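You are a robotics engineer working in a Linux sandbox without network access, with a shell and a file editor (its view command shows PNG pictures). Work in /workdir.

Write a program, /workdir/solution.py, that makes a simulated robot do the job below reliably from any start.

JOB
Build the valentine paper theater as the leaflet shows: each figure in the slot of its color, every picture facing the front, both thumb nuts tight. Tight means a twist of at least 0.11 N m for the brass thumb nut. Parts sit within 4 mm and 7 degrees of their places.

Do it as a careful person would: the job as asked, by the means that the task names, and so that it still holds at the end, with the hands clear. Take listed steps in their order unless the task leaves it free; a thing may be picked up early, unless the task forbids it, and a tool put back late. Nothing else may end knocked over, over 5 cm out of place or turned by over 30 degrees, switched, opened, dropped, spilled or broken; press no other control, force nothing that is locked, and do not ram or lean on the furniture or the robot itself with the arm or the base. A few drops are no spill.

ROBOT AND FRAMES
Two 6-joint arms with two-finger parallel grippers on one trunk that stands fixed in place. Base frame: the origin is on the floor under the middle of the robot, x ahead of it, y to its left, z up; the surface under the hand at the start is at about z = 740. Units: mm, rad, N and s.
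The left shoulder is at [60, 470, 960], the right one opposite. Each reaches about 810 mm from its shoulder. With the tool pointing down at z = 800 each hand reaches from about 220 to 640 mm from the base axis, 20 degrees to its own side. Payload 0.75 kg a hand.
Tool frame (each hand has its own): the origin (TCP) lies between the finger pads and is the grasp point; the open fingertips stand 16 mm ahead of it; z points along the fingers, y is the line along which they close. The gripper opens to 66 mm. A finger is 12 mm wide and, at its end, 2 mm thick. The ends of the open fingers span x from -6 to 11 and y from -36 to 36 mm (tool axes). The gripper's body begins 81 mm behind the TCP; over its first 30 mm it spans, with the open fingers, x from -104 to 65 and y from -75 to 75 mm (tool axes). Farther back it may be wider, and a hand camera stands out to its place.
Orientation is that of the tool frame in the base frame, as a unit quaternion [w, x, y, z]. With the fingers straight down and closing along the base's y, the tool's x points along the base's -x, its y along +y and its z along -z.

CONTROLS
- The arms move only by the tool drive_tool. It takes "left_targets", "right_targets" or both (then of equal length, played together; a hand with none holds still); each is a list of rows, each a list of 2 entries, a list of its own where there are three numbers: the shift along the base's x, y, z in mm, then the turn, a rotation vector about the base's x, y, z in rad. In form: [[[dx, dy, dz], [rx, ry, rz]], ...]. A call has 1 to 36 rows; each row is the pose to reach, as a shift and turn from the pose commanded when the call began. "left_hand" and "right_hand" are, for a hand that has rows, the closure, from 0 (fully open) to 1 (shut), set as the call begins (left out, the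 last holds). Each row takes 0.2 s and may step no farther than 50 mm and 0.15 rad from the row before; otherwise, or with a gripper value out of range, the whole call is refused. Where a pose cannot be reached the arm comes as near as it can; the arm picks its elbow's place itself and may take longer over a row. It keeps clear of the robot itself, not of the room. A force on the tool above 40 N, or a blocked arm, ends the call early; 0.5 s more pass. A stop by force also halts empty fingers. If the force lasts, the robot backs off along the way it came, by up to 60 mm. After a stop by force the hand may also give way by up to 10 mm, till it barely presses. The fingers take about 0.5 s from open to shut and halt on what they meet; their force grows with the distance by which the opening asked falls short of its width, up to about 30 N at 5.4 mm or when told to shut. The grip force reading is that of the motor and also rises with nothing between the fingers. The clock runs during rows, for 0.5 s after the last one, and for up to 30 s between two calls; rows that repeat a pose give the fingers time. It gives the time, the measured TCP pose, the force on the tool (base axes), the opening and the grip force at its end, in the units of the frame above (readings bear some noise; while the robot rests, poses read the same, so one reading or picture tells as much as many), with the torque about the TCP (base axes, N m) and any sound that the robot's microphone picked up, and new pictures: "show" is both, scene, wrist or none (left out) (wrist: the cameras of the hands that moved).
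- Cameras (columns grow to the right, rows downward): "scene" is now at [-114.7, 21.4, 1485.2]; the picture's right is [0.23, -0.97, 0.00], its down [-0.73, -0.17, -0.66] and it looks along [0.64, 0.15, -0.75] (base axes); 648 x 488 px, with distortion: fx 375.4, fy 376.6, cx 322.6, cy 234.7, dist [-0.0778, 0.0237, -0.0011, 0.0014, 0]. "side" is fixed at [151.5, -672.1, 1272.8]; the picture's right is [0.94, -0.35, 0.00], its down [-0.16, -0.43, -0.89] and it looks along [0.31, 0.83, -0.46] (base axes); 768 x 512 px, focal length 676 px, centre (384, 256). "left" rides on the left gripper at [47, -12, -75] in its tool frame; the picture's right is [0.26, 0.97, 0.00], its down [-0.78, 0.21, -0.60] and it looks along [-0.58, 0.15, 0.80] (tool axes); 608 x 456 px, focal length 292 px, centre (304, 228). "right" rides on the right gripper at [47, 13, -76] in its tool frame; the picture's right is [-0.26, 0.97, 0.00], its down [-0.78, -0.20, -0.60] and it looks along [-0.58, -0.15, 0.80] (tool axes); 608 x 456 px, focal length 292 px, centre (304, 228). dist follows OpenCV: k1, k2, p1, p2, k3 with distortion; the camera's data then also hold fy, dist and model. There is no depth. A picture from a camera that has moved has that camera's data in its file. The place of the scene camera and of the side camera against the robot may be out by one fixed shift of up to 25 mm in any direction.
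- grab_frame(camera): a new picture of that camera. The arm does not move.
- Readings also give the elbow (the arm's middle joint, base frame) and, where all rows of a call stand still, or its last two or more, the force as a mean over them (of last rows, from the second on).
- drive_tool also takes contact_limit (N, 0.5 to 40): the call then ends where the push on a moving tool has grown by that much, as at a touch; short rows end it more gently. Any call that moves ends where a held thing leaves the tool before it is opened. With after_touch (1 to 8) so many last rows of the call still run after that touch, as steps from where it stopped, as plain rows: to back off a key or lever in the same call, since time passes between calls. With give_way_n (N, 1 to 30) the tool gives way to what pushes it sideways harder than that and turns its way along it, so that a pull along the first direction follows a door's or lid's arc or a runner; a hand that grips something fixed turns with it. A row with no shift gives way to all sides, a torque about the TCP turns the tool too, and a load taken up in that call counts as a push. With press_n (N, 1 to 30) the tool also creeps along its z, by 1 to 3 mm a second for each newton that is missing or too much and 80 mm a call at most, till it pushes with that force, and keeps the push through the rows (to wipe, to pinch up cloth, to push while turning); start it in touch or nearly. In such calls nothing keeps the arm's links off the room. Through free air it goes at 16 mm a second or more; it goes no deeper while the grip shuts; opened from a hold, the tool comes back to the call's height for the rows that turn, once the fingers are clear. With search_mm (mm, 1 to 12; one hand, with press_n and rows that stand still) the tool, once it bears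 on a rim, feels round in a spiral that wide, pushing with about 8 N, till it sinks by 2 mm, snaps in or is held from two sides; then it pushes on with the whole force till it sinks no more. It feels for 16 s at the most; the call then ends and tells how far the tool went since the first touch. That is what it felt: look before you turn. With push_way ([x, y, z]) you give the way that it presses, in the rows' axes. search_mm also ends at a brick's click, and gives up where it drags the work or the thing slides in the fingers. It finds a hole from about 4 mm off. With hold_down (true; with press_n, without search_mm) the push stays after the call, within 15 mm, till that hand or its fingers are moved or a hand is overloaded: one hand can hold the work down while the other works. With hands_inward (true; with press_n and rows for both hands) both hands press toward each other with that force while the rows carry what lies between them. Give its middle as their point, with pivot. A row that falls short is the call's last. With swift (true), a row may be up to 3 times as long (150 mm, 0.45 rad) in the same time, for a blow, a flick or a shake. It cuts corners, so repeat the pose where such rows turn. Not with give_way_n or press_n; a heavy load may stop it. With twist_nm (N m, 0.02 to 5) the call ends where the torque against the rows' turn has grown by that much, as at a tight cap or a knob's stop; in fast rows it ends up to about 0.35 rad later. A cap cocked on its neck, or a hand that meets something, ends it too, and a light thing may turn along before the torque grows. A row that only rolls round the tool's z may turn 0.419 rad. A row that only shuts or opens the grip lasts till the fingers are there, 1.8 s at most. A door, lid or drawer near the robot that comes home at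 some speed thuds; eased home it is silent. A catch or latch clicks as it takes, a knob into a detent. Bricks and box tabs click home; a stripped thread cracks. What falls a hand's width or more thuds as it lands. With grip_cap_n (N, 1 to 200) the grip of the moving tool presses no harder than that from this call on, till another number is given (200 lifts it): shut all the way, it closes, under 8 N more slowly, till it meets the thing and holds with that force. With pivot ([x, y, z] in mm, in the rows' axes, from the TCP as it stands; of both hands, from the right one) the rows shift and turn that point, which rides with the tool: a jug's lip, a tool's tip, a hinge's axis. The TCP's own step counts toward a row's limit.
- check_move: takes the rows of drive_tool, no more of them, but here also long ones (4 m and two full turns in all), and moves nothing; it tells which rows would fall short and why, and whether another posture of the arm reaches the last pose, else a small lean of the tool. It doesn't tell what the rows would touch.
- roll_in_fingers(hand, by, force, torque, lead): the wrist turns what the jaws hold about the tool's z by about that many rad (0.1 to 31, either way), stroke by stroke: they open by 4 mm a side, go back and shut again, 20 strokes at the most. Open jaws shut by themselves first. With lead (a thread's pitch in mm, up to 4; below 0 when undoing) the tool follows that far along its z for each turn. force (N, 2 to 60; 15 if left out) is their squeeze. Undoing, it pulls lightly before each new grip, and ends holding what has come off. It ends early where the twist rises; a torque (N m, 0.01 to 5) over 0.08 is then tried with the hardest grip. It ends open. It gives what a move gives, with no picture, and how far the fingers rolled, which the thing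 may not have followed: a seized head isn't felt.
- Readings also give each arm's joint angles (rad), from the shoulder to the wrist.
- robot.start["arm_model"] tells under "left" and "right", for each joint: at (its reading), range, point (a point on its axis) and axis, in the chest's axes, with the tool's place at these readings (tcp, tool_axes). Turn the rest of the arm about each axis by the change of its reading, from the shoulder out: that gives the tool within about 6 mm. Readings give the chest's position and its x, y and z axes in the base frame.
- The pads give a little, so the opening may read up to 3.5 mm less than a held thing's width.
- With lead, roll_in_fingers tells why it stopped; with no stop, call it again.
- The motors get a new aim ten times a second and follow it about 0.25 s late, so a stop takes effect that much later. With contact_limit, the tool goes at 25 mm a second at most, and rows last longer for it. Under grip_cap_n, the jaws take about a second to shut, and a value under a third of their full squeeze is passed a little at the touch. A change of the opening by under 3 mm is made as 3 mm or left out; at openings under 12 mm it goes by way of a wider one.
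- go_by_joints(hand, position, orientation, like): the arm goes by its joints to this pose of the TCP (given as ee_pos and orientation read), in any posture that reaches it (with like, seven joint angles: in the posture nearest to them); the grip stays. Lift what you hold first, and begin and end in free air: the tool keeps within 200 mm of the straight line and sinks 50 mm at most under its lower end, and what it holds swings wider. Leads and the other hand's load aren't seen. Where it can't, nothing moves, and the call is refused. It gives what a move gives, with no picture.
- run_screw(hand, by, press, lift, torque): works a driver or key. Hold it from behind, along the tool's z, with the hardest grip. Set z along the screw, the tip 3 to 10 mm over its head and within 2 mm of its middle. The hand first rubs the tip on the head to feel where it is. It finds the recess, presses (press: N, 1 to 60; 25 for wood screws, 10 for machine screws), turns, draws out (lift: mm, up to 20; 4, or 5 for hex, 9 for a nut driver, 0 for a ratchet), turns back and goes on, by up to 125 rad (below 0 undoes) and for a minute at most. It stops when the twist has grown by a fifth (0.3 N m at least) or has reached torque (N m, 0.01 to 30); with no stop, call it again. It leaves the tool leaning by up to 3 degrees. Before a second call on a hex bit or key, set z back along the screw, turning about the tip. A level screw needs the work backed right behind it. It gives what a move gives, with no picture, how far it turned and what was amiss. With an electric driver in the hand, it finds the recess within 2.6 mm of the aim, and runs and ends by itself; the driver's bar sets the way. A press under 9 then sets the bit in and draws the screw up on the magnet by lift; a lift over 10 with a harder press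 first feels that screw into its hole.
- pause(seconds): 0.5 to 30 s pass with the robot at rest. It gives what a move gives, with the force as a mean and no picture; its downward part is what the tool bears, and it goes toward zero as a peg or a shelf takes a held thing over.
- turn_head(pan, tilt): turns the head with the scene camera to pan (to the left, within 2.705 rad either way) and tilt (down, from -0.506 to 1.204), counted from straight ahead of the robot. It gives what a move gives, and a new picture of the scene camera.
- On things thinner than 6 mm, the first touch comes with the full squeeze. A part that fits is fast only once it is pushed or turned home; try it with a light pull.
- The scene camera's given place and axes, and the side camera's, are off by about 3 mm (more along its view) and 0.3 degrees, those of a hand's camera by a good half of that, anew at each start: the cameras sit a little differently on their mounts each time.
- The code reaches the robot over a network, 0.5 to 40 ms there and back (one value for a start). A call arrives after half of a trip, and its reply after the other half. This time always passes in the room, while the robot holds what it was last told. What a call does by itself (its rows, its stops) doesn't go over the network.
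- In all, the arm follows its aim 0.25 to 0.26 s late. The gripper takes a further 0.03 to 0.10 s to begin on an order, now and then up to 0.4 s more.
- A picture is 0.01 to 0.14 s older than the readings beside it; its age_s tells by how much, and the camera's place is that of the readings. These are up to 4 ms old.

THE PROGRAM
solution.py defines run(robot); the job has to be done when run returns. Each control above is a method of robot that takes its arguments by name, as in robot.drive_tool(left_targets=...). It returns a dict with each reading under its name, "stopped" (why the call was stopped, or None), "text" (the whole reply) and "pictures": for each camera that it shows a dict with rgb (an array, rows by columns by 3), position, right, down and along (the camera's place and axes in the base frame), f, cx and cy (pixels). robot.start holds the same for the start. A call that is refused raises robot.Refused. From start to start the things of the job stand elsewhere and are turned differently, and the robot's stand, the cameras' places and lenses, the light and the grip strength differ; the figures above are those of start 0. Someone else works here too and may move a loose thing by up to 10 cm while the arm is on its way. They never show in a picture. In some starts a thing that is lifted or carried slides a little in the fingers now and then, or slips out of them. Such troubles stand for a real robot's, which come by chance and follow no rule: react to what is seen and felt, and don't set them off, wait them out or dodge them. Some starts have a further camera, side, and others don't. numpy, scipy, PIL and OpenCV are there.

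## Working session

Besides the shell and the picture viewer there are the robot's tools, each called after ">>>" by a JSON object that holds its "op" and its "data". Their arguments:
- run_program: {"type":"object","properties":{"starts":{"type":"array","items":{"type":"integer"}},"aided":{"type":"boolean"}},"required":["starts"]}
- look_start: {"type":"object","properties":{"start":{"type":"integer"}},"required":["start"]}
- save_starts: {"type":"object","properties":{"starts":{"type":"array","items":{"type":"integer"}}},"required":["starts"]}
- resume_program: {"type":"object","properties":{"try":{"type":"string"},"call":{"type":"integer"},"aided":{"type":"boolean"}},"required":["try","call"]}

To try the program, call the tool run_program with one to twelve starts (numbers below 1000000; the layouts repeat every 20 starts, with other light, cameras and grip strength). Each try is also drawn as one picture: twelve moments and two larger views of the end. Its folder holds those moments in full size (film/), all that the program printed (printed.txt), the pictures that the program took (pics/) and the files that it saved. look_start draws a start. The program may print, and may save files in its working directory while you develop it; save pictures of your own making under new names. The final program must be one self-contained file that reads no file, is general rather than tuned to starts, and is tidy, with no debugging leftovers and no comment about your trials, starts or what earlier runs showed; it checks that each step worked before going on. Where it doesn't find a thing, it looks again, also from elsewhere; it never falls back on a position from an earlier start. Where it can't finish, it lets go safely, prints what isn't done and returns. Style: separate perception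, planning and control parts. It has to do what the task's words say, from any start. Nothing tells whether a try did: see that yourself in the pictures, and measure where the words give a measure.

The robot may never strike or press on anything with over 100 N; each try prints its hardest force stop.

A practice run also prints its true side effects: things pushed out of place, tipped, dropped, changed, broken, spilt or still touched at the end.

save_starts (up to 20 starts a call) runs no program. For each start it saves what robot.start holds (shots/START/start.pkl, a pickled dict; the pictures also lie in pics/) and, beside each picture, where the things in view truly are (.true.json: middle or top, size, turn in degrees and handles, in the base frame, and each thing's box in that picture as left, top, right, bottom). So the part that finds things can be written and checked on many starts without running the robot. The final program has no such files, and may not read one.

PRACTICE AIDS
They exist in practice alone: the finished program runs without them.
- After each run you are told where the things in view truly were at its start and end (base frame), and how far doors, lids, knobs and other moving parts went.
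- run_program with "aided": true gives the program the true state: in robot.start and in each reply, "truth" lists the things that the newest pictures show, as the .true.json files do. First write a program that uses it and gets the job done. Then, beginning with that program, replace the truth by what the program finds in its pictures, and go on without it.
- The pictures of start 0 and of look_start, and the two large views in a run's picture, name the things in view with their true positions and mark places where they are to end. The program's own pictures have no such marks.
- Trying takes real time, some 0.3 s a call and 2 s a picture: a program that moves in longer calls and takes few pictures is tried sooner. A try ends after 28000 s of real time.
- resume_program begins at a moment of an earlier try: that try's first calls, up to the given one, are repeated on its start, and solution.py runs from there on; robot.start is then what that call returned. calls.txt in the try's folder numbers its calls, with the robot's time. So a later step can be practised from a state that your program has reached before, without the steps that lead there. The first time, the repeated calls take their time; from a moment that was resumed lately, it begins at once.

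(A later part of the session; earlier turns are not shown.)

```bash
cd /workdir; cat src/i_jobs.py
```

```text
# ============================================================================
# Planning: the leaflet's steps, the grips for them, and where the stage stands
# ============================================================================

PAD = np.array([3.0, 0.0, 8.0])
APPROACH, HOVER = 40.0, 12.0

Grip = namedtuple("Grip", "arm tool cost sweep lying", defaults=[0.0, False])
Solid = namedtuple("Solid", "shape pose")


def grip_at(point, rotation):
    """The tool pose that has the middle of its pads at this point."""
    return pose(point, rotation) @ pose(-PAD)


def grip_over(point, rotation, floor):
    """The same, drawn back along the fingers until their tips end at this height."""
    tool = grip_at(point, rotation)
    lowest = apply(tool, [(-3, 0, 16.7), (8.6, 0, 16.7)])[:, 2].min()
    return tool @ pose(EZ * (floor - lowest) / rotation[2, 2])


def askew(tool, degrees):
    """The pose turned about its pads, out of the plane of what they hold."""
    return tool @ pose(PAD, turn(EX * degrees * DEG)) @ pose(-PAD)


def from_side(side, degrees):
    """Closing along x, leaning in from the arm's side."""
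    return leaning(-side * np.pi / 2, degrees * DEG, -side * np.pi / 2)


def from_front(degrees):
    """Closing along y, leaning away from the robot."""
    return leaning(0, degrees * DEG, 0)


def card_grips(arm, spots, flipped):
    """By its faces, at one of these spots: how far toward the arm, how high, and what that costs."""
    return [Grip(arm, grip_at((0, arm.side * offset, height), from_side(arm.side, tilt) @ turn(EZ * np.pi * flip)),
                 ((tilt - 30) / 25) ** 2 + cost + 0.2 * (flip != flipped))
            for tilt in (22, 30, 38, 42, 46, 54, 62, 70) for offset, height, cost in spots for flip in (0, 1)]


def wall_grips(arm):
    return [Grip(arm, inverse(wall_pose(arm.side, 0, 0, 0)) @ grip_at((-offset, 0, 108), from_front(tilt)),
                 ((tilt - 25) / 25) ** 2 + (offset / 40) ** 2) for tilt in range(15, 66, 10) for offset in (0, 20, 36)]


def roof_grips(arm):
    """By the ends of its block."""
    return [Grip(arm, grip_over((0, 0, 15), from_front(tilt), ROOF_PLATE + 1.5), ((tilt - 20) / 25) ** 2)
            for tilt in range(10, 61, 10)]


def nut_grips(arm):
    """A leaning hand turns the nut by sweeping round it, so far to either side."""
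    return [Grip(arm, grip_over((0, 0, 8), leaning(bearing, tilt * DEG, bearing), 2.5),
                 (tilt / 22) ** 2 + (tilt / 32) ** 6 + 25 / sweep, sweep * DEG)
            for bearing in -arm.side * np.arange(18, 80, 18) * DEG for tilt in range(0, 49, 8)
            for sweep in ((72, 54, 36) if tilt else (144,))]


def lying_grip(arm, lean, back=False, rolled=False):
    """By the edges of the bush where it has fallen, the fingertips on the ground and leaning toward its foot."""
    rotation = from_front(90 - lean) @ turn(EZ * np.pi * rolled)
    tip = np.linspace((-1.5, 0, 16.7), (8.6, 0, 16.7), 11) @ rotation.T
    deepest = tip[:, 0].max()
    tool = pose((CARD - deepest, 0, BUSH_MIDDLE - tip[tip[:, 0] > deepest - 1.5, 2].mean()), rotation)
    return Grip(arm, turned(tool, EZ * np.pi * back, (0, 0, 0)), (lean / 45) ** 2, lying=True)


def bush_grips(arm):
    """In front of the red flat there is no room for a hand across the card, so it is taken by its edges."""
    return [Grip(arm, pose((0, 0, 18.5), from_front(tilt)) @ pose((-3, 0, -11)), ((tilt - 50) / 15) ** 2)
            for tilt in (45, 50, 55, 60)] + [lying_grip(arm, lean) for lean in (33, 38)]


def stage_grips(arm, name, standing):
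    """The stage is pulled by the front edge of a wall, or before that by the rim beside the wall's slot."""
    side = SIDES[name]
    if name + " wall" in standing:
        front = -43 if "red flat" in standing else -40
        return [Grip(arm, grip_at((front, side * WALL_APART, height), from_front(tilt)),
                     ((tilt - 50) / 25) ** 2 + height / 200)
                for tilt in (40, 50, 60) for height in (25, 45)]
    return [Grip(arm, grip_over((x, side * 80.1, -2), from_front(tilt), -6), ((tilt - 20) / 25) ** 2 + (x / 40) ** 2)
            for tilt in (10, 20, 30, 40, 48) for x in (2, -14)]


class Job:
    """One part, its seat on the stage, and the grips that can take it there.

    depth: how far it goes down from where it enters. widths: the fingers' opening round it, on it and when they let go.
    play: how far, in mm and degrees, it may sit off. turns: in how many turns about the vertical it looks the same.
    drop: how far over its seat it may be let go. thread: the part of the depth that it has to be screwed down.
    """

    def __init__(self, stage, part, seat, depth, grips, widths, play, facing=EX, host=None, turns=1, drop=0, thread=0):
        self.part, self.seat, self.depth, self.grips, self.play, self.facing = part, seat, depth, grips, play, facing
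        self.turns, self.drop, self.thread = turns, drop, thread
        self.open, self.shut, self.loose = widths
        self.base, self.seat_on_base = (host.part, inverse(host.seat) @ seat) if host else (stage, seat)
        self.stand, self.may_lie = part.pose, any(grip.lying for grip in grips)
        self.fits, self.picks = {}, {}

    def lies(self):
        return self.may_lie and self.part.pose[2, 2] < 0.9

    def seat_pose(self):
        return self.base.pose @ self.seat_on_base

    def doubt(self):
        """How far off the part may have come to rest. The grooves hide a flat's ends, and hold them."""
        return Doubt(self.part, (2, 0, 12) if self.drop else (2, 2, 4), 3)

    def sits(self):
        shift, angle = apart(self.seat_pose(), self.part.pose)
        return shift < 3 and angle < 5 * DEG

    def tools(self, grip):
        """The poses of the hand at the seat, on the stage."""
        angles = sorted({-grip.sweep, 0.0, grip.sweep}, key=abs)
        return [self.seat @ pose(rotation=turn(EZ * angle)) @ grip.tool for angle in angles]


def leaflet(world):
    """The jobs in the leaflet's order."""
    arms, jobs = world.arms, {}
    card_play = (0.2, 0.2, 0.1), (0.3, 1.5, 0.5)

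    def add(name, *details, **more):
        jobs[name] = Job(world.stage, world.parts[name], *details, **more)

    def beside(stand):
        return arms["left" if stand[1] > 0 else "right"]

    for name, (slot, _) in FIGURE_SLOTS.items():
        top = world.parts[name].shape.boxes[0, 1, 2]
        grips = card_grips(beside(CUT_OUTS[name][0]), [(0, top - 13, 0), (0, top - 5, 0.4)], False)
        add(name, pose((*slot, -TAB)), TAB, grips, (20, 1.8, 14), card_play)
    for name, side in SIDES.items():
        add(name + " wall", wall_pose(side, WALL_MIDDLE, WALL_APART, 0), WALL_TAB, wall_grips(arms[name]), (30, 11, 26),
            ((0.2, 0.2, 0.1), (0.15, 0.1, 0.2)), facing=EY)
    for name, (stand, groove, *_) in FLATS.items():
        spots = [(offset, FLAT_HEIGHT - 6, (offset / 60) ** 2) for offset in (0, 20, 40, 55)]
        grips = card_grips(beside(stand), spots, True)
        add(name, pose((WALL_MIDDLE + groove, 0, 0)), WALL_HEIGHT, grips, (22, 1.8, 12), ((0.3, 0.4, 0.3), 0.15),
            facing=unit((1, np.sign(stand[1]), 0)), drop=30)
    add("roof", pose((WALL_MIDDLE, 0, WALL_HEIGHT)), STUD_HEIGHT, roof_grips(arms["left"]) + roof_grips(arms["right"]),
        (64, 43, 58), ((1, 1, 0.2), (0.1, 0.2, 0.7)), facing=unit((0, 1, 1)), turns=2)
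    for name, side in SIDES.items():
        add(name + " nut", pose((WALL_MIDDLE, side * STUD_APART, WALL_HEIGHT + ROOF_PLATE)), STUD_HEIGHT - ROOF_PLATE,
            nut_grips(arms[name]), (42, 23, 38), ((0.2, 0.2, 0.5), 0), turns=20, thread=6)
    add("bush", pose((*BUSH_SLOT, -TAB)), TAB, bush_grips(arms["right"]), (66, 56.4, 64), card_play, facing=EY)
    add("heart", jobs["roof"].seat @ pose(EZ * (ROOF_HEIGHT - TAB)), TAB, card_grips(arms["left"], [(9, 46, 0)], True),
        (20, 1.8, 14), card_play, host=jobs["roof"])
    return list(jobs.values())


def cheapest(options, terms):
    """The least cost and its option; `terms` yields the parts of an option's cost, the quickest to work out first."""
    best = (np.inf, None)
    for option in options:
        total = 0.0
        for term in terms(option):
            total += term
            if total >= best[0]:
                break
        else:
            best = (total, option)
    return best


def pinch_cost(clear):
    return max(0.0, 6 / (clear + 3) - 0.4) if clear > 0 else np.inf


def stretch_cost(spare):
    return max(0.0, 1 - spare / 30) if spare > 0 else np.inf


def approach_poses(tool):
    """The poses of a hand that takes a part: at it, on the way in, and lifted."""
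    return tool, tool @ pose(-EZ * APPROACH / 2), tool @ pose(-EZ * APPROACH), shifted(tool, EZ * 25)


def spots(places):
    """Poses on the mat as points: x, y and the turn as an arc in mm."""
    return np.array([(*place[:2, 3], 100 * heading(place)) for place in places])


class Planner:
    DRAG_COST = 1.2
    ROOF_REST = pose((BATTEN[0] - 50, 0, BOARD_TOP))
    RIM = np.array([point for point in skin([(z, -58, 58, -86, 86) for z in (-10, 0)], 5)
                    if (abs(point[:2]) == (58, 86)).any()])

    def __init__(self, world):
        self.world, self.jobs = world, leaflet(world)
        places = [pose((x, y, STAGE_TOP), turn(EZ * yaw * DEG))
                  for yaw in range(-50, 51, 10) for y in range(-65, 66, 13) for x in range(-17, 44, 12)]
        self.places = [place for place in places if self.stands_free(place, [world.board])]
        self.roof = next(job for job in self.jobs if job.part.name == "roof")
        self.table, self.theaters, self.stands = {}, {}, Solid(Shape(), world.board.pose)
        self.stands.shape.boxes = world.board.shape.boxes[1:]
        self.drags = np.array([self.drag_costs(place) for place in self.places]) * (1 - np.eye(len(self.places)))

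    def drag_costs(self, stage):
        """The cost of pulling the stage from this pose to each of the places. Turning it strains the grip most."""
        away = spots(self.places) - spots([stage])
        return self.DRAG_COST + np.linalg.norm(away[:, :2], axis=1) / 300 + np.abs(away[:, 2]) / 90

    def forget(self):
        """Drop what was worked out for loose parts where they lay."""
        for job in self.jobs:
            if job.turns > 1 or job.may_lie:
                job.picks.clear()
                self.table.pop(job, None)

    def built(self, job, stage):
        """What stands on the stage before this job, as one solid."""
        if job not in self.theaters:
            self.theaters[job] = shape = Shape()
            earlier = self.jobs[:self.jobs.index(job)] if job else self.jobs
            corners = [apply(one.seat, box) for one in earlier for box in one.part.shape.boxes]
            shape.boxes = np.sort(corners + [np.zeros((2, 3))], axis=1)
        return [Solid(self.theaters[job], stage), Solid(self.world.stage.shape, stage)]

    def waiting(self, job):
        """What stands round the stage while this job's part is in the hand."""
        later = self.jobs[self.jobs.index(job) + 1:] if job else []
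        return [self.world.table, self.world.board] + [one.part for one in later if one.part not in self.world.unplaced]

    def fit(self, job, grip):
        """The cost of the hand's closeness to the theater, and how far over its seat the part has to be let go."""
        if id(grip) not in job.fits:
            stage = pose(STAGE_HOME)
            tools, theater = [stage @ tool for tool in job.tools(grip)], self.built(job, stage)
            clear = {drop: clearance(grip.arm, [shifted(tool, EZ * drop) for tool in tools], job.loose, theater)
                     for drop in ([3] if grip.lying else range(0, job.drop + 1, 5))}
            job.fits[id(grip)] = min((pinch_cost(clear[drop]) + drop / 20, drop) for drop in clear)
        return job.fits[id(grip)]

    def access_cost(self, job, grip, tool):
        """The cost of taking or leaving a part with the hand at this pose, whatever the stage's place."""
        poses = approach_poses(tool)
        cost = stretch_cost(min(spare_reach(grip.arm, one) for one in poses))
        if not np.isfinite(cost):
            return cost
        clear = clearance(grip.arm, poses[:3], job.open, self.waiting(job), BOARD_TOP + 12)
        if grip.lying and clear > -1:
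            clear = min(clear, clearance(grip.arm, poses[:2], job.open, [self.stands])) + 1
        return cost + pinch_cost(clear)

    def theater_cost(self, job, grip, tool, stage):
        """What the theater at this pose adds to that."""
        return pinch_cost(clearance(grip.arm, approach_poses(tool), job.open, self.built(job, stage)) - 3)

    def pick(self, job, grip, stage):
        """The cost of taking the part with this grip: which of its like turns is taken, and how askew."""
        def terms(option):
            like, skew = option
            yield (skew / 9) ** 2
            tool = job.part.pose @ pose(rotation=turn(EZ * like)) @ askew(grip.tool, skew)
            if (id(grip), option) not in job.picks:
                rolls = abs(grip.arm.joints_to_reach(tool)[[3, 5]]).sum()
                job.picks[id(grip), option] = self.access_cost(job, grip, tool) + (job.turns > 1) * rolls / 20
            yield job.picks[id(grip), option]
            yield self.theater_cost(job, grip, tool, stage)

        if job.part.parent is not None:
            return 0.0, (0.0, 0)
        if grip.lying != job.lies():
            return np.inf, None
        likes = 2 * np.pi * np.arange(job.turns) / job.turns
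        skews = sorted(range(-16, 17, 2), key=abs) if job.drop else [0]
        options = [(like, skew) for like in likes for skew in skews]
        if job.turns > 1:
            options.sort(key=lambda option: job.picks.get((id(grip), option), 0))
        return cheapest(options, terms)

    def choose(self, job, stage, margin=0.0):
        """The least cost of a job with the stage at this pose, and the grip for it."""
        def terms(grip):
            yield grip.cost
            tools = [stage @ tool for tool in job.tools(grip)]
            yield np.inf if min(wrist_spare(grip.arm, tool) for tool in tools) < margin else 0
            cost, drop = self.fit(job, grip)
            yield cost
            if grip.sweep and abs(grip.arm.joints_to_reach(tools[0])[5]) + grip.sweep > JOINT_HIGH[5] - 0.2:
                yield np.inf
            yield stretch_cost(min(spare_reach(grip.arm, shifted(tool, EZ * height))
                                   for tool in tools for height in (drop, job.depth + HOVER)) - margin)
            yield self.pick(job, grip, stage)[0]
            tools = [shifted(tool, EZ * drop) for tool in tools]
            yield pinch_cost(clearance(grip.arm, tools, job.loose, self.waiting(job)) - margin / 2)

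        return cheapest(sorted(job.grips, key=lambda grip: grip.cost), terms)

    def stands_free(self, stage, others, margin=5.5):
        return room(apply(stage, self.RIM), others, margin + 1) > margin

    def loose(self, job):
        """The parts that lie on the mat until this job is done."""
        return [one.part for one in self.jobs[self.jobs.index(job):]
                if one.turns > 1 and one.part.parent is None and one.part not in self.world.unplaced]

    def outlook(self, job, roof=None):
        """For this job and each later one, the least cost of all from there on with the stage at each of the places."""
        ahead, result = np.zeros(len(self.places)), [np.zeros(len(self.places))]
        for one in self.jobs[self.jobs.index(job):][::-1]:
            if one not in self.table:
                standing = [later.part for later in self.jobs[self.jobs.index(one):] if later.turns == 1]
                self.table[one] = np.array([self.choose(one, place, 4)[0] if self.stands_free(place, standing)
                                            else np.inf for place in self.places])
            others = [roof if roof and part.shape is roof.shape else part for part in self.loose(one)]
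            free = np.array([self.stands_free(place, others) for place in self.places])
            own = np.where(free, np.minimum(self.table[one], 30), 60)
            ahead = own + (ahead + self.drags).min(1)
            result.insert(0, ahead)
        return result

    def cost_of_staying(self, job, outlook):
        """The least cost of all from this job on, if it is done with the stage where it is."""
        so_far, least, drags = 0.0, np.inf, self.drag_costs(self.world.stage.pose)
        for one, later in zip(self.jobs[self.jobs.index(job):], outlook[1:]):
            so_far += self.choose(one, self.world.stage.pose)[0]
            least = min(least, so_far + (later + drags).min())
            if so_far > least:
                break
        return min(least, so_far)

    def round_stage(self, job):
        """What stands round the stage before this job."""
        return self.waiting(job)[1:] + ([job.part] if job and job.part.parent is None else [])

    def ways(self, job, goals):
        """For each goal to which the stage can slide before this job: the poses at which its way there bends."""
        around = self.round_stage(job)
        nodes = [self.world.stage.pose] + goals + [place for place in self.places if self.stands_free(place, around)]
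        points, lengths = spots(nodes), np.zeros((len(nodes),) * 2)
        for a, b in cKDTree(points).query_pairs(23):
            clear = room(apply(between(nodes[a], nodes[b], 0.5), self.RIM), around, 12) + 4 * (a == 0)
            lengths[a, b] = (clear > 2) * (np.linalg.norm(points[a] - points[b]) + 0.1) * (1 + 12 / max(clear, 2))
        before = dijkstra(lengths, directed=False, indices=0, return_predecessors=True)[1]
        for node in range(1, len(goals) + 1):
            way = [node]
            while way[0] > 0:
                way.insert(0, before[way[0]])
            if way[0] == 0:
                yield self.straightened([nodes[k] for k in way], around)

    def straightened(self, way, around):
        if len(way) < 3:
            return way

        def is_wide(start, end):
            gone = [(stage, min(distance(stage, start), distance(stage, end))) for stage in along([start, end])[2:]]
            return all(self.stands_free(stage, around, min(11, 3 + far / 6)) for stage, far in gone)

        end = next((k for k in range(len(way) - 1, 1, -1) if is_wide(way[0], way[k])), 1)
        return way[:1] + self.straightened(way[end:], around)

    def pull(self, job, way):
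        """The least cost of pulling the stage along a way before this job, and the grip for it."""
        path = along(way)

        def terms(grip):
            yield grip.cost
            yield stretch_cost(min(spare_reach(grip.arm, stage @ grip.tool) for stage in path))
            yield pinch_cost(room(hand_points(grip.arm, grip.tool, 22), self.built(job, pose())[:1], 3) + 5)
            yield pinch_cost(clearance(grip.arm, [stage @ grip.tool for stage in path], 22, self.round_stage(job)) - 2)

        standing = [one.part.name for one in (self.jobs[:self.jobs.index(job)] if job else self.jobs)]
        return cheapest([grip for arm in self.world.arms.values() for name in SIDES
                         for grip in stage_grips(arm, name, standing)], terms)

    def first_pull(self, job, goals):
        """A grip, and as much of the way to the first goal within reach as that grip can go."""
        for way in self.ways(job, goals):
            for end in range(len(way) - 1, 0, -1):
                for place in along(way[end - 1:end + 1], 18)[:0:-1]:
                    cost, grip = self.pull(job, way[:end] + [place])
                    if cost < 4:
                        return grip, way[1:end] + [place]
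        return None

    def better_place(self, job):
        """The pull that should come before this job, if any."""
        if self.choose(job, self.world.stage.pose)[0] < 1 and not self.table:
            return None
        outlook = self.outlook(job)
        staying, moving = self.cost_of_staying(job, outlook), outlook[0] + self.drag_costs(self.world.stage.pose)
        goals = [self.places[k] for k in np.argsort(moving)[:20]
                 if moving[k] < staying and np.isfinite(self.table[job][k])]
        return self.first_pull(job, goals) if goals else None

    def roof_is_in_the_way(self, job):
        roof = self.world.parts["roof"]
        if roof not in self.loose(job) or not self.table or np.linalg.norm((roof.pose - self.ROOF_REST)[:2, 3]) < 5:
            return False
        once_moved = self.outlook(job, Solid(roof.shape, self.ROOF_REST))[0].min()
        return once_moved + self.DRAG_COST < self.outlook(job)[0].min()


class Rescue:
    """Plans the moves by which the fallen bush comes to lie picture up, and so that it can be taken to its slot."""

    def __init__(self, planner, job):
        self.planner, self.job, self.stage = planner, job, planner.world.stage.pose
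        self.arms, self.place = list(planner.world.arms.values()), job.part.pose
        self.back, self.level = self.place[2, 0] > 0, abs(self.place[2, 1]) < 0.2
        self.around = [planner.stands] + planner.built(job, self.stage) + planner.waiting(job)[2:]
        free = [spot for spot in product(range(-125, 0, 20), range(-300, 301, 20), [BOARD_TOP])
                if room(np.array([spot]), self.around, 50) > 40]
        free.sort(key=lambda spot: np.linalg.norm(spot - self.place[:3, 3]))
        self.frames = [pose(spot, turn(EZ * yaw * DEG)) for spot in free[::2][:14] for yaw in range(0, 360, 30)]

    def cost(self, grip, place):
        tool = place @ grip.tool
        cost = self.planner.access_cost(self.job, grip, tool)
        return cost + self.planner.theater_cost(self.job, grip, tool, self.stage) if np.isfinite(cost) else cost

    def onward_cost(self, place, back=False):
        """The cost of taking it at this place with a leaning hand, which can then stand it up."""
        grips = [lying_grip(arm, 45, True) for arm in self.arms] if back else self.job.grips
        return min(self.cost(grip, place) for grip in grips if grip.lying)

    def is_done(self):
        return self.level and not self.back and self.onward_cost(self.place) < 1.5

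    def best_move(self, back, tilts, worst=np.inf):
        """The cheapest grip and a pose to let go at, such that it comes to lie on this face; or None."""
        bush = self.job.part
        grips = [lying_grip(arm, lean, self.back, rolled)
                 for arm in self.arms for lean in range(-45, 46, 15) for rolled in (False, True)]
        taking = [(grip.cost + self.cost(grip, self.place), grip, tilt) for grip in grips for tilt in tilts
                  if (lying(bush, pose(), back, EY * tilt) @ grip.tool)[2, 2] < -0.4]
        landing = [min(worst, 2 * self.onward_cost(lying(bush, frame, back), back)) for frame in self.frames]
        options = [(first + then + np.linalg.norm((frame - self.place)[:2, 3]) / 500 + height / 30,
                    grip, shifted(frame, EZ * height), tilt)
                   for first, grip, tilt in taking if first < 3 for then, frame in zip(landing, self.frames)
                   for height in ((3, 12) if tilt else (0,))]

        def terms(option):
            cost, grip, frame, tilt = option
            yield cost
            yield self.cost(grip, lying(bush, frame, back, EY * tilt))

        best = cheapest(sorted(options, key=lambda option: option[0]), terms)[1]
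        return best and (best[1], lying(bush, best[2], back, EY * best[3]))

    def next_move(self):
        """To let it go on edge so that it falls on its back, or to lay it where a leaning hand can take it."""
        turning = self.level and self.back and self.best_move(False, (-75, 75), 2)
        return turning or self.level and self.best_move(self.back, (0,))

    def drag(self):
        """An arm, its pose with the fingertips on the bush, and a shift away from what the bush lies against."""
        middle, outline = apply(self.place, EZ * BUSH_MIDDLE), load_points(self.job.part, self.place)
        outline[:, 2] = BOARD_TOP + 2
        shift = max(lift(circle((0, 0), 56, 16), 2, 0), key=lambda one: np.sum(
            [room(outline + one * part, self.around, 15) for part in (0.2, 0.6, 1)]) - max(0, -130 - (middle + one)[0]))

        def terms(option):
            arm, tool = option
            tools = [tool, shifted(tool, shift), tool @ pose(-EZ * APPROACH)]
            yield (1 + tool[2, 2]) * 3 + stretch_cost(min(spare_reach(arm, one) for one in tools))
            yield pinch_cost(clearance(arm, tools, 10, self.around) + 2)

        options = [(arm, pose(middle, leaning(bearing * DEG, tilt * DEG, bearing * DEG)) @ pose((-3, 0, -16.7)))
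                   for arm in self.arms for bearing in range(-90, 91, 30) for tilt in (5, 20, 35)]
        best = cheapest(options, terms)[1]
        if best is None:
            raise Trouble("no hand can get at the " + self.job.part.name)
        return (*best, shift)
```

```bash
cd /workdir; cat src/k_skills.py
```

```text
# ============================================================================
# Control: taking a part, setting it in, screwing a nut down, pulling the stage
# ============================================================================

class SlotSearch:
    """Where a slot is likeliest to be against where it is seen, given the spots at which a part did not go in."""

    def __init__(self):
        self.spots = np.stack(np.meshgrid(*[np.arange(-3, 3.1, 0.15)] * 2, indexing="ij"), -1)
        self.weight = np.exp(-(self.spots ** 2).sum(-1) / 1.5) + 0.03

    def missed_at(self, spot):
        self.weight *= 1 - 0.75 * np.exp(-((self.spots - spot) ** 2).sum(-1) / 0.9)

    def best(self):
        return self.spots.reshape(-1, 2)[np.argmax(cv2.GaussianBlur(self.weight, (0, 0), 4))]


def shows(body, looks, least=0.25):
    """Whether one of these looks found the body where it is believed to be. Shiny things match more by chance."""
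    return max(agreement({body: seen[body]}) for seen in looks) > max(least, 0.34 * body.shape.shiny)


class Handling:
    """One part on its way from where it lies to its seat."""

    PRESS = 4.5

    def __init__(self, crew, job, grip):
        self.world, self.planner = crew.world, crew.planner
        self.job, self.grip, self.part, self.arm = job, grip, job.part, grip.arm
        self.hand, self.watcher = crew.hands[grip.arm], crew.hands[crew.world.other(grip.arm)]
        self.offset, self.origin, self.taken_at = np.zeros(3), job.part.pose, grip.arm.pose

    @property
    def pads(self):
        return self.arm.pose @ pose(PAD)

    def take(self, like=0.0, skew=0):
        """Grip the part, in one of its like turns and so many degrees askew, and lift it clear."""
        part, hand, job = self.part, self.hand, self.job
        part.rename(pose(rotation=turn(EZ * like)))
        local = askew(self.grip.tool, skew)
        doubt = Doubt(part, (5, 5, 2), (4, 4, 5)) if job.turns > 1 else Doubt(part, (1, 3, 3) if job.lies() else 1, 3)
        self.watcher.park()
        hand.order_opening(job.open)
        hand.travel(part.pose @ local @ pose(-EZ * APPROACH))
        for gap in (APPROACH / 2, 0):
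            seen = hand.look(doubt)
            say('  approach', part.name, np.round(seen[part], 2), agreement(seen))  # dev
            if not shows(part, [seen], 0.35 if job.turns > 1 else 0.2):
                if job.may_lie:
                    self.world.lose(part)
                raise Trouble("the %s is not where it was seen" % part.name)
            hand.glide(part.pose @ local @ pose(-EZ * gap), pace=8, free=gap > 0)
        hand.settle(part.pose @ local)
        hand.open_to(0)
        say('  closed', self.arm.opening, six(inverse(local) @ inverse(part.pose) @ self.arm.pose), self.arm.force)  # dev
        if not self.holds(slack=16 * abs(skew) * DEG):
            hand.open_to(job.open)
            raise Trouble("the fingers did not get the " + part.name)
        self.origin, self.taken_at = part.pose, self.arm.pose
        self.lie_in_pads()
        for rise in (25, 12, 12):
            if self.arm.pose[2, 3] < self.taken_at[2, 3] + 18:
                hand.glide(shifted(hand.aim, EZ * rise), pace=6)
                say('  lifted', (self.arm.pose - self.taken_at)[:3, 3], self.arm.opening, self.arm.force)  # dev
        self.check_hold()

    def holds(self, slack=0.0):
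        tolerance = 1 + self.job.shut / 12
        return -tolerance < self.arm.opening - self.job.shut < tolerance + slack

    def check_hold(self):
        if not self.holds():
            raise Trouble("the %s left the fingers" % self.part.name)

    def note_loss(self):
        """The part has left the fingers. Right over its seat or stand it may have dropped in, as a look will tell."""
        job, part = self.job, self.part
        if np.linalg.norm(self.error()[:2]) < 4:
            part.put(job.base, job.seat_on_base @ pose(EZ * job.thread), *job.play)
        elif job.turns == 1 and not job.may_lie and np.linalg.norm((self.arm.pose - self.taken_at)[:2, 3]) < 15:
            part.put(None, self.origin, 0.5, 1.5)
        else:
            self.world.lose(part)

    def lie_in_pads(self):
        """The pads turn the part into their plane; in that plane it stays where they met it."""
        planned = inverse(self.grip.tool @ pose(PAD))
        off = as_six(inverse(self.pads) @ self.part.pose @ inverse(planned)) * (1, 0, 1, 0, 1, 0)
        self.part.put(self.arm, pose(PAD) @ step(off) @ planned, 0, 0)
        self.part.loosen((0.7, 0.15, 0.7), (0.4, 0.4 if self.grip.sweep else 1.2, 0.4), self.pads)

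    def tool_for(self, height, aside=(0, 0)):
        """The aim that puts the part this high over its seat."""
        return self.job.seat_pose() @ pose(np.r_[aside, height] + self.offset) @ inverse(self.part.state)

    def error(self):
        return (inverse(self.job.seat_pose()) @ self.part.pose)[:3, 3]

    def measure(self, unrest=1.0):
        """Look at the held part and the theater with both hands' cameras."""
        self.check_hold()
        stage, tilt = self.world.stage, 0 if self.grip.sweep else 1
        self.part.loosen(unrest * np.array((0.25, 0.05, 0.25)), unrest * tilt * np.array((0.1, 0.7, 0.1)), self.pads)
        stage.loosen((0.4, 0.4, 0), (0, 0, 0.3))
        doubts = Doubt(stage, (4, 4, 0), (0, 0, 3)), Doubt(self.part, (3, 0, 3), (0, 6 * tilt, 0), self.pads)
        looks = [hand.look(*doubts) for hand in (self.watcher, self.hand)]
        theater = [agreement({body: seen[body] for body in seen if body.rides_on(stage)}) for seen in looks]
        say('  measure', six(inverse(self.job.seat_pose()) @ self.part.pose), 'grip', six(self.part.state @ self.grip.tool), 'F', self.arm.force, *[np.round(s[self.part], 2) for s in looks], *theater)  # dev
        if max(theater) < 0.3:
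            raise Trouble("the stage is not where it was seen")

    def bring(self):
        """Carry the part over its seat, and set the other hand to watch."""
        job, world = self.job, self.world
        self.offset = np.zeros(3)
        self.hand.travel(self.tool_for(job.depth + HOVER))
        self.check_hold()
        seated = self.tool_for(0)
        tools = [shifted(seated, EZ * height) for height in (0, job.depth / 2, job.depth + HOVER)]
        tools.append(seated @ pose(-EZ * APPROACH))
        busy = np.concatenate([arm_points(self.arm, tool, job.loose) for tool in tools])
        screen = arm_points(self.arm, self.tool_for(job.depth + 3), job.shut)
        mouth = apply(job.seat_pose(), (0, 0, job.depth + 4))
        self.watcher.watch(mouth, world.stage.pose[:3, :3] @ job.facing, busy, screen)
        self.measure(2)

    def lower(self, goal, aim, aside):
        """Lower the part to this height over its seat, unless something holds it up."""
        while self.error()[2] > goal and self.error()[2] - aim < self.PRESS and aim > goal - self.PRESS:
            inside = self.job.depth - self.error()[2]
            aim -= np.clip(min(inside, aim - goal + 2), 2.5, 25)
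            self.hand.glide(self.tool_for(aim, aside), pace=4)
            if inside > 15:
                self.offset[:2] -= 0.5 * (self.error()[:2] - aside)
            say('     lower', aim, self.error(), self.arm.force)  # dev
        return aim

    def insert(self):
        """Dip the part at its slot until it goes in, and push it home."""
        job, hand, search = self.job, self.hand, SlotSearch()
        hand.glide(self.tool_for(job.depth + 5), pace=4, free=True)
        self.measure()
        self.offset -= 0.6 * (self.error() - EZ * (job.depth + 5))
        for attempt in range(18):
            aside, aim = search.best(), job.depth - 3.5
            way_up = [shifted(hand.aim, EZ * (job.depth + 9 - self.error()[2])), self.tool_for(job.depth + 4, aside)]
            hand.glide(*way_up[:2 * attempt], self.tool_for(aim, aside), pace=3)
            say('    peck', aside, self.error() - EZ * job.depth, self.arm.force)  # dev
            if self.error()[2] < job.depth - 0.8 or attempt % 3 == 0:
                aim = self.lower(job.depth - 2.5, aim, aside)
            if self.error()[2] < job.depth - 2.5:
                goal = max(job.thread, self.planner.fit(job, self.grip)[1]) + 0.3
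                self.lower(goal, aim, aside)
                self.measure()
                if self.error()[2] < goal + (2.5 if job.thread else 4.5):
                    return
                say('    NOT HOME')  # dev
            elif attempt % 2 == 0 or job.drop:
                self.measure()
            search.missed_at(self.error()[:2])
            self.offset[:2] -= 0.5 * (self.error()[:2] - aside)
        raise Trouble("the %s does not go in" % self.part.name)

    def let_go(self):
        """Open the fingers, draw them back, and check that the part sits."""
        job, hand, part = self.job, self.hand, self.part
        pressed = self.arm.pose[2, 3] - hand.aim[2, 3] + self.offset[2]
        if pressed > 2:
            hand.glide(shifted(hand.aim, EZ * min(pressed - 1, self.PRESS)))
        hand.open_to(job.loose)
        part.put(job.base, job.seat_on_base, *job.play)
        self.world.stage.loosen((0.7, 0.7, 0), (0, 0, 0.5))
        hand.back_off()
        doubts = Doubt(self.world.stage, (4, 4, 0), (0, 0, 3)), job.doubt()
        looks = [one.look(*doubts) for one in (self.watcher, hand)]
        say('  left', six(inverse(job.seat_pose()) @ part.pose), *[np.round(s[part], 2) for s in looks], 'stage', six(self.world.stage.pose))  # dev
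        if not (job.sits() and shows(part, looks)):
            raise Trouble("the %s does not sit at its place" % part.name)

    def put_down(self, place):
        """Set the part down off the stage."""
        hand, over = self.hand, shifted(place, EZ * 20) @ inverse(self.part.state)
        self.watcher.park()
        hand.travel(over)
        hand.settle(over, 1.5)
        self.check_hold()
        hand.glide(shifted(hand.aim, -EZ * 21.5), pace=4)
        hand.open_to(self.job.open)
        self.part.put(None, place, (2, 2, 0.3), (0.3, 0.3, 2))
        hand.back_off()
        hand.look(Doubt(self.part, (5, 5, 2), 4))
        say('  put down', six(self.part.pose))  # dev


class Screwing:
    """Turns a nut down its stud, stroke by stroke, until the twist of two strokes on end shows that it is tight."""

    PITCH, SEATING, TIGHT, MOST_TURNS = 1.0, 0.08, 0.2, 12

    def __init__(self, handling):
        self.world, self.job, self.grip, self.hand = handling.world, handling.job, handling.grip, handling.hand
        self.arm, self.nut, self.watcher = self.hand.arm, handling.part, handling.watcher
        self.angle, self.turns, self.running = 0.0, 0.0, [0.07]
        self.height = self.job.thread if self.nut.parent is self.arm else handling.error()[2]

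    def tool_at(self, angle):
        return self.job.seat_pose() @ pose(EZ * 1.5, turn(EZ * angle)) @ self.grip.tool

    def stroke(self, near_seat):
        """Grip and turn clockwise to the sweep's end, in short strides near the seat. Tells whether it got tight."""
        hand, start, end = self.hand, self.angle, -self.grip.sweep
        held, axis, firm = hand.aim, self.job.seat_pose()[:3, 3], 0
        free_turn = (self.height - 0.5) / self.PITCH * 2 * np.pi
        trace = []  # dev
        hand.order_opening(0)
        while self.angle > end + DEG and firm < 2:
            stride = 7 * DEG if near_seat else max(18 * DEG, free_turn - (start - self.angle))
            stride = min(stride, self.angle - end)
            angles = np.linspace(self.angle, self.angle - stride, int(stride / (33 * DEG)) + 2)[1:]
            press = 3 if near_seat else 1
            tools = [shifted(turned(held, EZ * (angle - start), axis), -EZ * press) for angle in angles]
            hand.glide(*tools, pace=35, wait=2 * (self.angle == start))
            self.angle -= stride
            if abs(self.arm.opening - self.job.shut) > 3:
                raise Trouble("the fingers did not get the " + self.nut.name)
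            twist = self.arm.twist / self.arm.pose[2, 2]
            extra = twist - np.median(self.running[-20:])
            trace.append((twist, *(inverse(held) @ turned(self.arm.pose, EZ * (start - self.angle), axis) @ pose(PAD))[:3, 3] - PAD))  # dev
            firm = firm + 1 if extra > self.TIGHT else 0
            near_seat = near_seat or extra > self.SEATING and free_turn < 2 * np.pi
            if extra < self.SEATING:
                self.running.append(twist)
        self.turns += (start - self.angle) / (2 * np.pi)
        self.height = max(0.0, self.height - self.PITCH * (start - self.angle) / (2 * np.pi))
        say('    stroke', self.turns, 'height', self.height, np.array(trace)[:, 0], 'off', np.abs(np.array(trace)[:, 1:]).max(0).round(1), self.arm.opening, self.arm.force)  # dev
        return firm > 0

    def release(self, twisted):
        """A hard twist may have turned the theater about the stud."""
        self.leave_on_stud()
        self.world.stage.loosen((1, 1, 0), (0, 0, 5 if twisted else 0.7), self.job.seat_pose())
        if twisted:
            self.hand.open_to(self.job.loose)
            self.look()
        else:
            self.hand.order_opening(self.job.loose)

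    def leave_on_stud(self):
        self.nut.put(self.job.base, self.job.seat_on_base @ pose(EZ * self.height), (0.2, 0.2, 0.7), 0)

    def look(self):
        seen = self.hand.look(Doubt(self.world.stage, (6, 6, 0), (0, 0, 10), self.job.seat_pose()))
        height = (inverse(self.job.seat_pose()) @ self.nut.pose)[2, 3]
        say('    nut', height, np.round(seen[self.nut], 2), agreement(seen), 'stage', six(self.world.stage.pose))  # dev
        if not shows(self.nut, [seen]):
            raise Trouble("the %s is not on its stud" % self.nut.name)
        self.height = min(self.height, height + 0.2)

    def sweep_back(self, looking):
        hand, sweep = self.hand, self.grip.sweep
        count = int((sweep + 4 * DEG - self.angle) / (33 * DEG)) + 2
        tools = [self.tool_at(angle) for angle in np.linspace(self.angle, sweep + 4 * DEG, count)[1:]]
        hand.glide(*tools, *[self.tool_at(sweep)] * (not looking), pace=35, wait=2)
        if looking:
            self.look()
            hand.glide(self.tool_at(sweep), pace=10, free=True)
        hand.settle(self.tool_at(sweep), 1.5, 2)
        say('     back', (hand.aim - self.tool_at(sweep))[:3, 3], (self.arm.pose - self.tool_at(sweep))[:3, 3], (self.arm.joints - hand.aimed) * 1e3, hand.way)  # dev
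        self.angle = sweep

    def come_back(self):
        """Bring the open hand round a nut that is on its stud already."""
        self.hand.order_opening(self.job.open)
        self.hand.travel(self.tool_at(0) @ pose(-EZ * APPROACH))
        self.look()
        self.hand.glide(self.tool_at(0), pace=8)
        self.hand.settle(self.tool_at(0))

    def run(self):
        self.watcher.park()
        if self.nut.parent is self.arm:
            self.leave_on_stud()
        else:
            self.come_back()
        tight, looked_at = False, -1.0
        while self.turns < self.MOST_TURNS:
            before, tight = tight, self.stroke(near_seat=tight)
            self.release(tight)
            if tight and before:
                return
            looking = self.turns > looked_at + 0.7
            looked_at = self.turns if looking else looked_at
            self.sweep_back(looking)
        raise Trouble("the %s does not get tight" % self.nut.name)


class Pulling:
    """Takes the stage by its rim or a wall and slides it over the mat."""

    LEG = 32.0

    def __init__(self, crew, grip):
        self.crew, self.world, self.stage, self.grip = crew, crew.world, crew.world.stage, grip
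        self.hand, by_rim = crew.hands[grip.arm], grip.tool[2, 3] < 15
        self.doubt, self.width = Doubt(self.stage, (5, 5, 0), (0, 0, 5)), 16 if by_rim else 21
        self.away = pose(EZ * APPROACH) @ grip.tool if by_rim else grip.tool @ pose(-EZ * APPROACH)

    def on_stage(self, tool):
        return inverse(self.stage.pose) @ tool

    def take_hold(self):
        hand, stage, near = self.hand, self.stage, between(self.grip.tool, self.away, 0.3)
        self.crew.hands[self.world.other(hand.arm)].park()
        hand.order_opening(self.width)
        hand.travel(stage.pose @ self.away)
        if not shows(stage, [hand.look(self.doubt)]):
            raise Trouble("the stage is not where it was seen")
        for _ in range(4):
            hand.glide(stage.pose @ near, pace=6)
            hand.look(self.doubt)
            hand.settle(stage.pose @ near, 0.8)
            hand.glide(shifted(hand.aim, (stage.pose @ self.grip.tool - hand.arm.pose)[:3, 3]), pace=4)
            say('  at handle', six(inverse(stage.pose @ self.grip.tool) @ hand.arm.pose), hand.arm.force)  # dev
            if apart(self.on_stage(hand.arm.pose), self.grip.tool)[0] < 3:
                break
        hand.open_to(0)
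        say('  gripped', hand.arm.opening)  # dev
        return abs(hand.arm.opening - 11) < 2.5

    def leg(self, goal):
        """Pull toward a pose near by, with the aim as far ahead as it has had to be so far, and see where that led."""
        hand, stage = self.hand, self.stage
        held, aim = self.on_stage(hand.arm.pose), self.on_stage(hand.aim)
        hand.glide(*[place @ aim for place in along([stage.pose, goal])[1:]], pace=7)
        self.world.slide_stage(hand.arm.pose @ inverse(held), hand.arm.pose[:3, 3])
        hand.look(self.doubt)
        say('  pulled', six(inverse(goal) @ stage.pose), 'lead', (hand.aim - hand.arm.pose)[:3, 3], 'slip', six(inverse(self.grip.tool) @ self.on_stage(hand.arm.pose)), hand.arm.force, hand.arm.opening)  # dev

    def strained(self):
        """Whether the stage hangs on something, or is working its way out of the fingers."""
        hand = self.hand
        slip, twist = apart(self.on_stage(hand.arm.pose), self.grip.tool)
        return np.linalg.norm((hand.aim - hand.arm.pose)[:2, 3]) > 16 or slip > 8 or twist > 13 * DEG

    def run(self, way):
        hand, stage = self.hand, self.stage
        gripped = self.take_hold()
        goals = along([stage.pose] + way, self.LEG)[1:] + way[-1:] * 2
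        while gripped and goals and not self.strained():
            goal = goals.pop(0)
            off = distance(stage.pose, goal)
            if off > 6:
                self.leg(between(stage.pose, goal, min(0.9, 1.3 * self.LEG / off)))
        hand.glide(pose(EZ * (hand.aim[2, 3] - hand.arm.pose[2, 3])) @ hand.arm.pose)
        hand.open_to(self.width + 4 * (self.width > 16))
        stage.loosen((1, 1, 0), (0, 0, 1))
        hand.glide(stage.pose @ self.away, pace=6)
        hand.look(self.doubt)
        self.crew.look_from_head(self.doubt)
        say('  stage at', six(stage.pose), 'trunk', six(self.world.trunk.pose))  # dev
        if not gripped:
            raise Trouble("the fingers did not get the stage")
```

```bash
cd /workdir; cat src/j_hand.py; cat dev/e_from.py; cat dev/e_bush.py
```

```text
# ============================================================================
# Control: moving one soft arm to true poses
# ============================================================================

class Lag:
    """How far each joint rests from its command: a bias, a sag under weight, and friction against its last way."""

    def __init__(self):
        self.terms = np.array([[1, 1.5, 0, 0, 0, 0], [0, 2.5, 3.3, 13, 5, 0],
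                               [3.5, 2.5, 3, 2.3, 1.6, 3.3], [0, 1.4, 1.7, 0, 0, 0]]).T * 1e-3
        spread = np.array([[1, 2, 2, 1, 1, 1], [0, 0.7, 1, 6, 6, 0],
                           [2, 2, 2, 1.5, 1.5, 2], [0, 0.7, 0.8, 2, 2, 0]]).T * 1e-3
        self.covariance = spread[:, :, None] ** 2 * np.eye(4)

    @staticmethod
    def factors(weight, way):
        return np.c_[np.ones(6), weight, -way, -way * np.abs(weight)]

    def of(self, weight, way):
        return (self.terms * self.factors(weight, way)).sum(1)

    def learn(self, weight, way, seen, moved):
        factors = self.factors(weight, way)
        self.covariance[:, 0, 0] += 0.0003 ** 2
        along = np.einsum("jab,jb->ja", self.covariance, factors)
        gain = along / ((along * factors).sum(1) + 0.002 ** 2)[:, None] * moved[:, None]
        self.terms += gain * np.clip(seen - self.of(weight, way), -0.01, 0.01)[:, None]
        self.covariance -= gain[:, :, None] * along[:, None, :]


def eased(count):
    """The parts of a move at which its rows end: even steps, and shorter ones at the end."""
    return np.r_[np.arange(1, count), count - 0.35, count - 0.1, count] / count


class Hand:
    ROW_SHIFT, ROW_TURN, ROWS = 48.0, 0.145, 36

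    def __init__(self, robot, world, name):
        self.robot, self.world, self.name, self.arm = robot, world, name, world.arms[name]
        self.lag, self.way, self.grip_order = Lag(), np.zeros(6), {}
        self.aimed = self.arm.joints.copy()
        self.command = self.command_for(self.aimed, self.way)

    @property
    def aim(self):
        return self.arm.pose_at(self.aimed)

    def command_for(self, joints, way):
        return chain(self.arm.side, joints - self.lag.of(weight_on(self.arm.side, joints), way))[0]

    def take_in(self, reply):
        for arm in self.world.arms.values():
            arm.read(reply)
        return reply

    def synchronise(self):
        """Go to the present place by an absolute command, so that the robot's command is known exactly."""
        self.aimed, self.way = self.arm.joints.copy(), np.zeros(6)
        self.command = self.command_for(self.aimed, self.way)
        x, y, z, w = Rotation.from_matrix(self.command[:3, :3]).as_quat()
        try:
            self.take_in(self.robot.go_by_joints(hand=self.name, position=self.command[:3, 3].tolist(),
                                                 orientation=[w, x, y, z], like=np.insert(self.aimed, 2, 0).tolist()))
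        except self.robot.Refused:
            self.command = self.arm.reading

    def send(self, commands):
        """Play commanded poses as rows, in as many calls as they need."""
        rows, last = [], self.command
        options, self.grip_order = self.grip_order, {}
        for command in commands:
            shift, angle = apart(last, command)
            count = int(max(shift / self.ROW_SHIFT, angle / self.ROW_TURN)) + 1
            rows += [between(last, command, (k + 1) / count) for k in range(count)]
            last = command
        for part in np.array_split(np.array(rows), (len(rows) - 1) // self.ROWS + 1):
            options[self.name + "_targets"] = [[(row[:3, 3] - self.command[:3, 3]).tolist(),
                                                turn_vector(row @ inverse(self.command)).tolist()] for row in part]
            reply = self.take_in(self.robot.drive_tool(**options))
            self.command = part[-1]
            if reply["stopped"] or "out of reach" in reply["text"]:
                say('STOP', self.name, reply["stopped"], reply["text"][:300])  # dev
                self.world.arm_gap += 20 * ("other arm" in reply["text"])
                self.synchronise()
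                raise Trouble("the %s arm stopped: %s" % (self.name, reply["stopped"] or "out of reach"))

    def follow(self, path, free):
        """Drive through joint angles, given as they should read."""
        commands, before = [], self.arm.joints
        for joints in path:
            self.way = np.clip(self.way + (joints - self.aimed) / 0.0005, -1, 1)
            self.aimed = joints
            commands.append(self.command_for(joints, self.way))
        self.send(commands)
        if free:
            self.lag.learn(self.arm.weight, self.way, self.arm.joints - joints_for(self.arm.side, self.command),
                           (self.arm.joints - before) * self.way > 0.002)

    def swing(self, tool):
        """Go to a pose with all joints turning evenly."""
        start, end = self.aimed, self.arm.joints_to_reach(tool)
        count = int(max(np.abs(end - start) * (600, 600, 450, 300, 300, 300)) / 40) + 1
        self.follow([start + (end - start) * part for part in eased(count)], True)

    def glide(self, *tools, pace=20.0, free=False, wait=0):
        """Go through poses along straight lines, by so many mm a row, after so many rows at rest."""
        path = [self.aimed] * wait
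        for start, end in zip((self.aim,) + tools, tools):
            shift, angle = apart(start, end)
            count = int(max(shift, angle * 250) / pace) + 1
            parts = eased(count) if end is tools[-1] else np.arange(1, count + 1) / count
            path += [self.arm.joints_to_reach(between(start, end, part)) for part in parts]
        self.follow(path, free)

    def travel(self, tool):
        """Go to a pose over whatever is in between."""
        if distance(self.aim, tool, 200) < 8:
            return self.glide(tool)
        over_start, over_goal = route(self.world, self.arm, self.aim, tool)
        if apart(self.aim, over_start)[0] > 1:
            self.glide(over_start, free=True)
        self.swing(over_goal)
        if apart(over_goal, tool)[0] > 1:
            self.glide(tool, free=True)

    def park(self):
        rest = self.world.trunk.pose @ pose((250, self.arm.side * 340, 1050), DOWN)
        if apart(self.aim, rest)[0] > 15:
            self.travel(rest)

    def watch(self, target, normal, busy, screen):
        """Go to the best place to look at a target from, if there is one."""
        for tool in islice(viewpoints(self.world, self.arm, target, normal, busy, screen), 6):
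            say('  lookout', (tool @ self.arm.camera.state)[:3, 3] - target)  # dev
            self.order_opening(66)
            with suppress(NoWay):
                return self.travel(tool)

    def settle(self, tool, tolerance=1.0, tries=3):
        """Shift the aim by what is still missing."""
        for _ in range(tries):
            missing = tool[:3, 3] - self.arm.pose[:3, 3]
            if np.linalg.norm(missing) < tolerance:
                break
            self.glide(shifted(self.aim, 0.7 * missing))

    def back_off(self):
        self.glide(self.aim @ pose(-EZ * APPROACH), pace=8)

    def order_opening(self, width):
        """The fingers go to this width as the next move begins."""
        self.grip_order = {self.name + "_hand": float(np.clip(1 - width / 66, 0, 1))}

    def open_to(self, width):
        self.order_opening(width)
        self.send([self.command] * 3)

    def picture(self):
        return View(self.robot.grab_frame(camera=self.name)["pictures"][self.name], self.arm.camera)

    def look(self, *doubts):
        return self.world.see(self.picture(), *doubts)




def experiment(robot):
    import os
    N, M = eval(os.environ.get('SPAN', '0,99'))
    crew = Crew(robot)
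    for job in crew.planner.jobs[:N]:
        job.part.put(job.base, job.seat_on_base, *job.play); crew.world.unplaced.discard(job.part); crew.done.append(job)
    crew.persist(crew.survey)
    home = crew.world.stage.pose
    for job in crew.planner.jobs[N:M]:
        if REC.time > float(os.environ.get('LIMIT', 2600)): return say('TIME LIMIT')
        try:
            crew.persist(crew.do, job)
        except Trouble as trouble:
            print('GAVE UP', job.part.name); say('GAVE UP', job.part.name)
            try: crew.persist(crew.finish)
            except Trouble: pass
    for action in (lambda: crew.put_stage_back(home), crew.finish):
        try: crew.persist(action)
        except Trouble: pass
    missing = [job.part.name for job in crew.planner.jobs if job not in crew.done]
    print("Not done: " + ", ".join(missing) if missing else "The theater is built.")


def experiment(robot):
    import os
    crew = Crew(robot); P = crew.planner
    job = next(j for j in P.jobs if j.may_lie); P.jobs.remove(job); P.jobs.insert(0, job)
    del P.jobs[1:]; others = [j for j in leaflet(crew.world) if not j.may_lie]; P.jobs += others; P.roof = next(j for j in others if j.part.name == 'roof')
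    P.better_place = lambda job: None
    rng = np.random.default_rng(int(abs(robot.start['left_ee_pos'][0]) * 10 + robot.start['pictures']['scene']['rgb'].sum() % 1000))
    crew.persist(crew.survey)
    left = [int(os.environ.get('ROUNDS', 2))]; bring = Handling.bring

    def dropping(self):
        if left[0] <= 0 or REC.time > 150: return bring(self)
        left[0] -= 1; h = rng.uniform(15, 120); say('DROP from', h)
        self.hand.travel(shifted(job.stand, (rng.choice([-1, 1]) * rng.uniform(1, 9), rng.uniform(-8, 8), h)) @ inverse(self.part.state)); self.hand.open_to(66); self.world.lose(self.part)
        raise Trouble('dropped')
    Handling.bring = dropping
    look = Crew.look_for_fallen
    def limited(self, *a):
        if REC.time > 420: raise SystemError('time')
        return look(self, *a)
    Crew.look_for_fallen = limited
    Crew.TRIES = 6
    try: crew.persist(crew.do, job); print('BUSH IN')
    except Trouble: print('GAVE UP')
    except SystemError: print('TIME')
```

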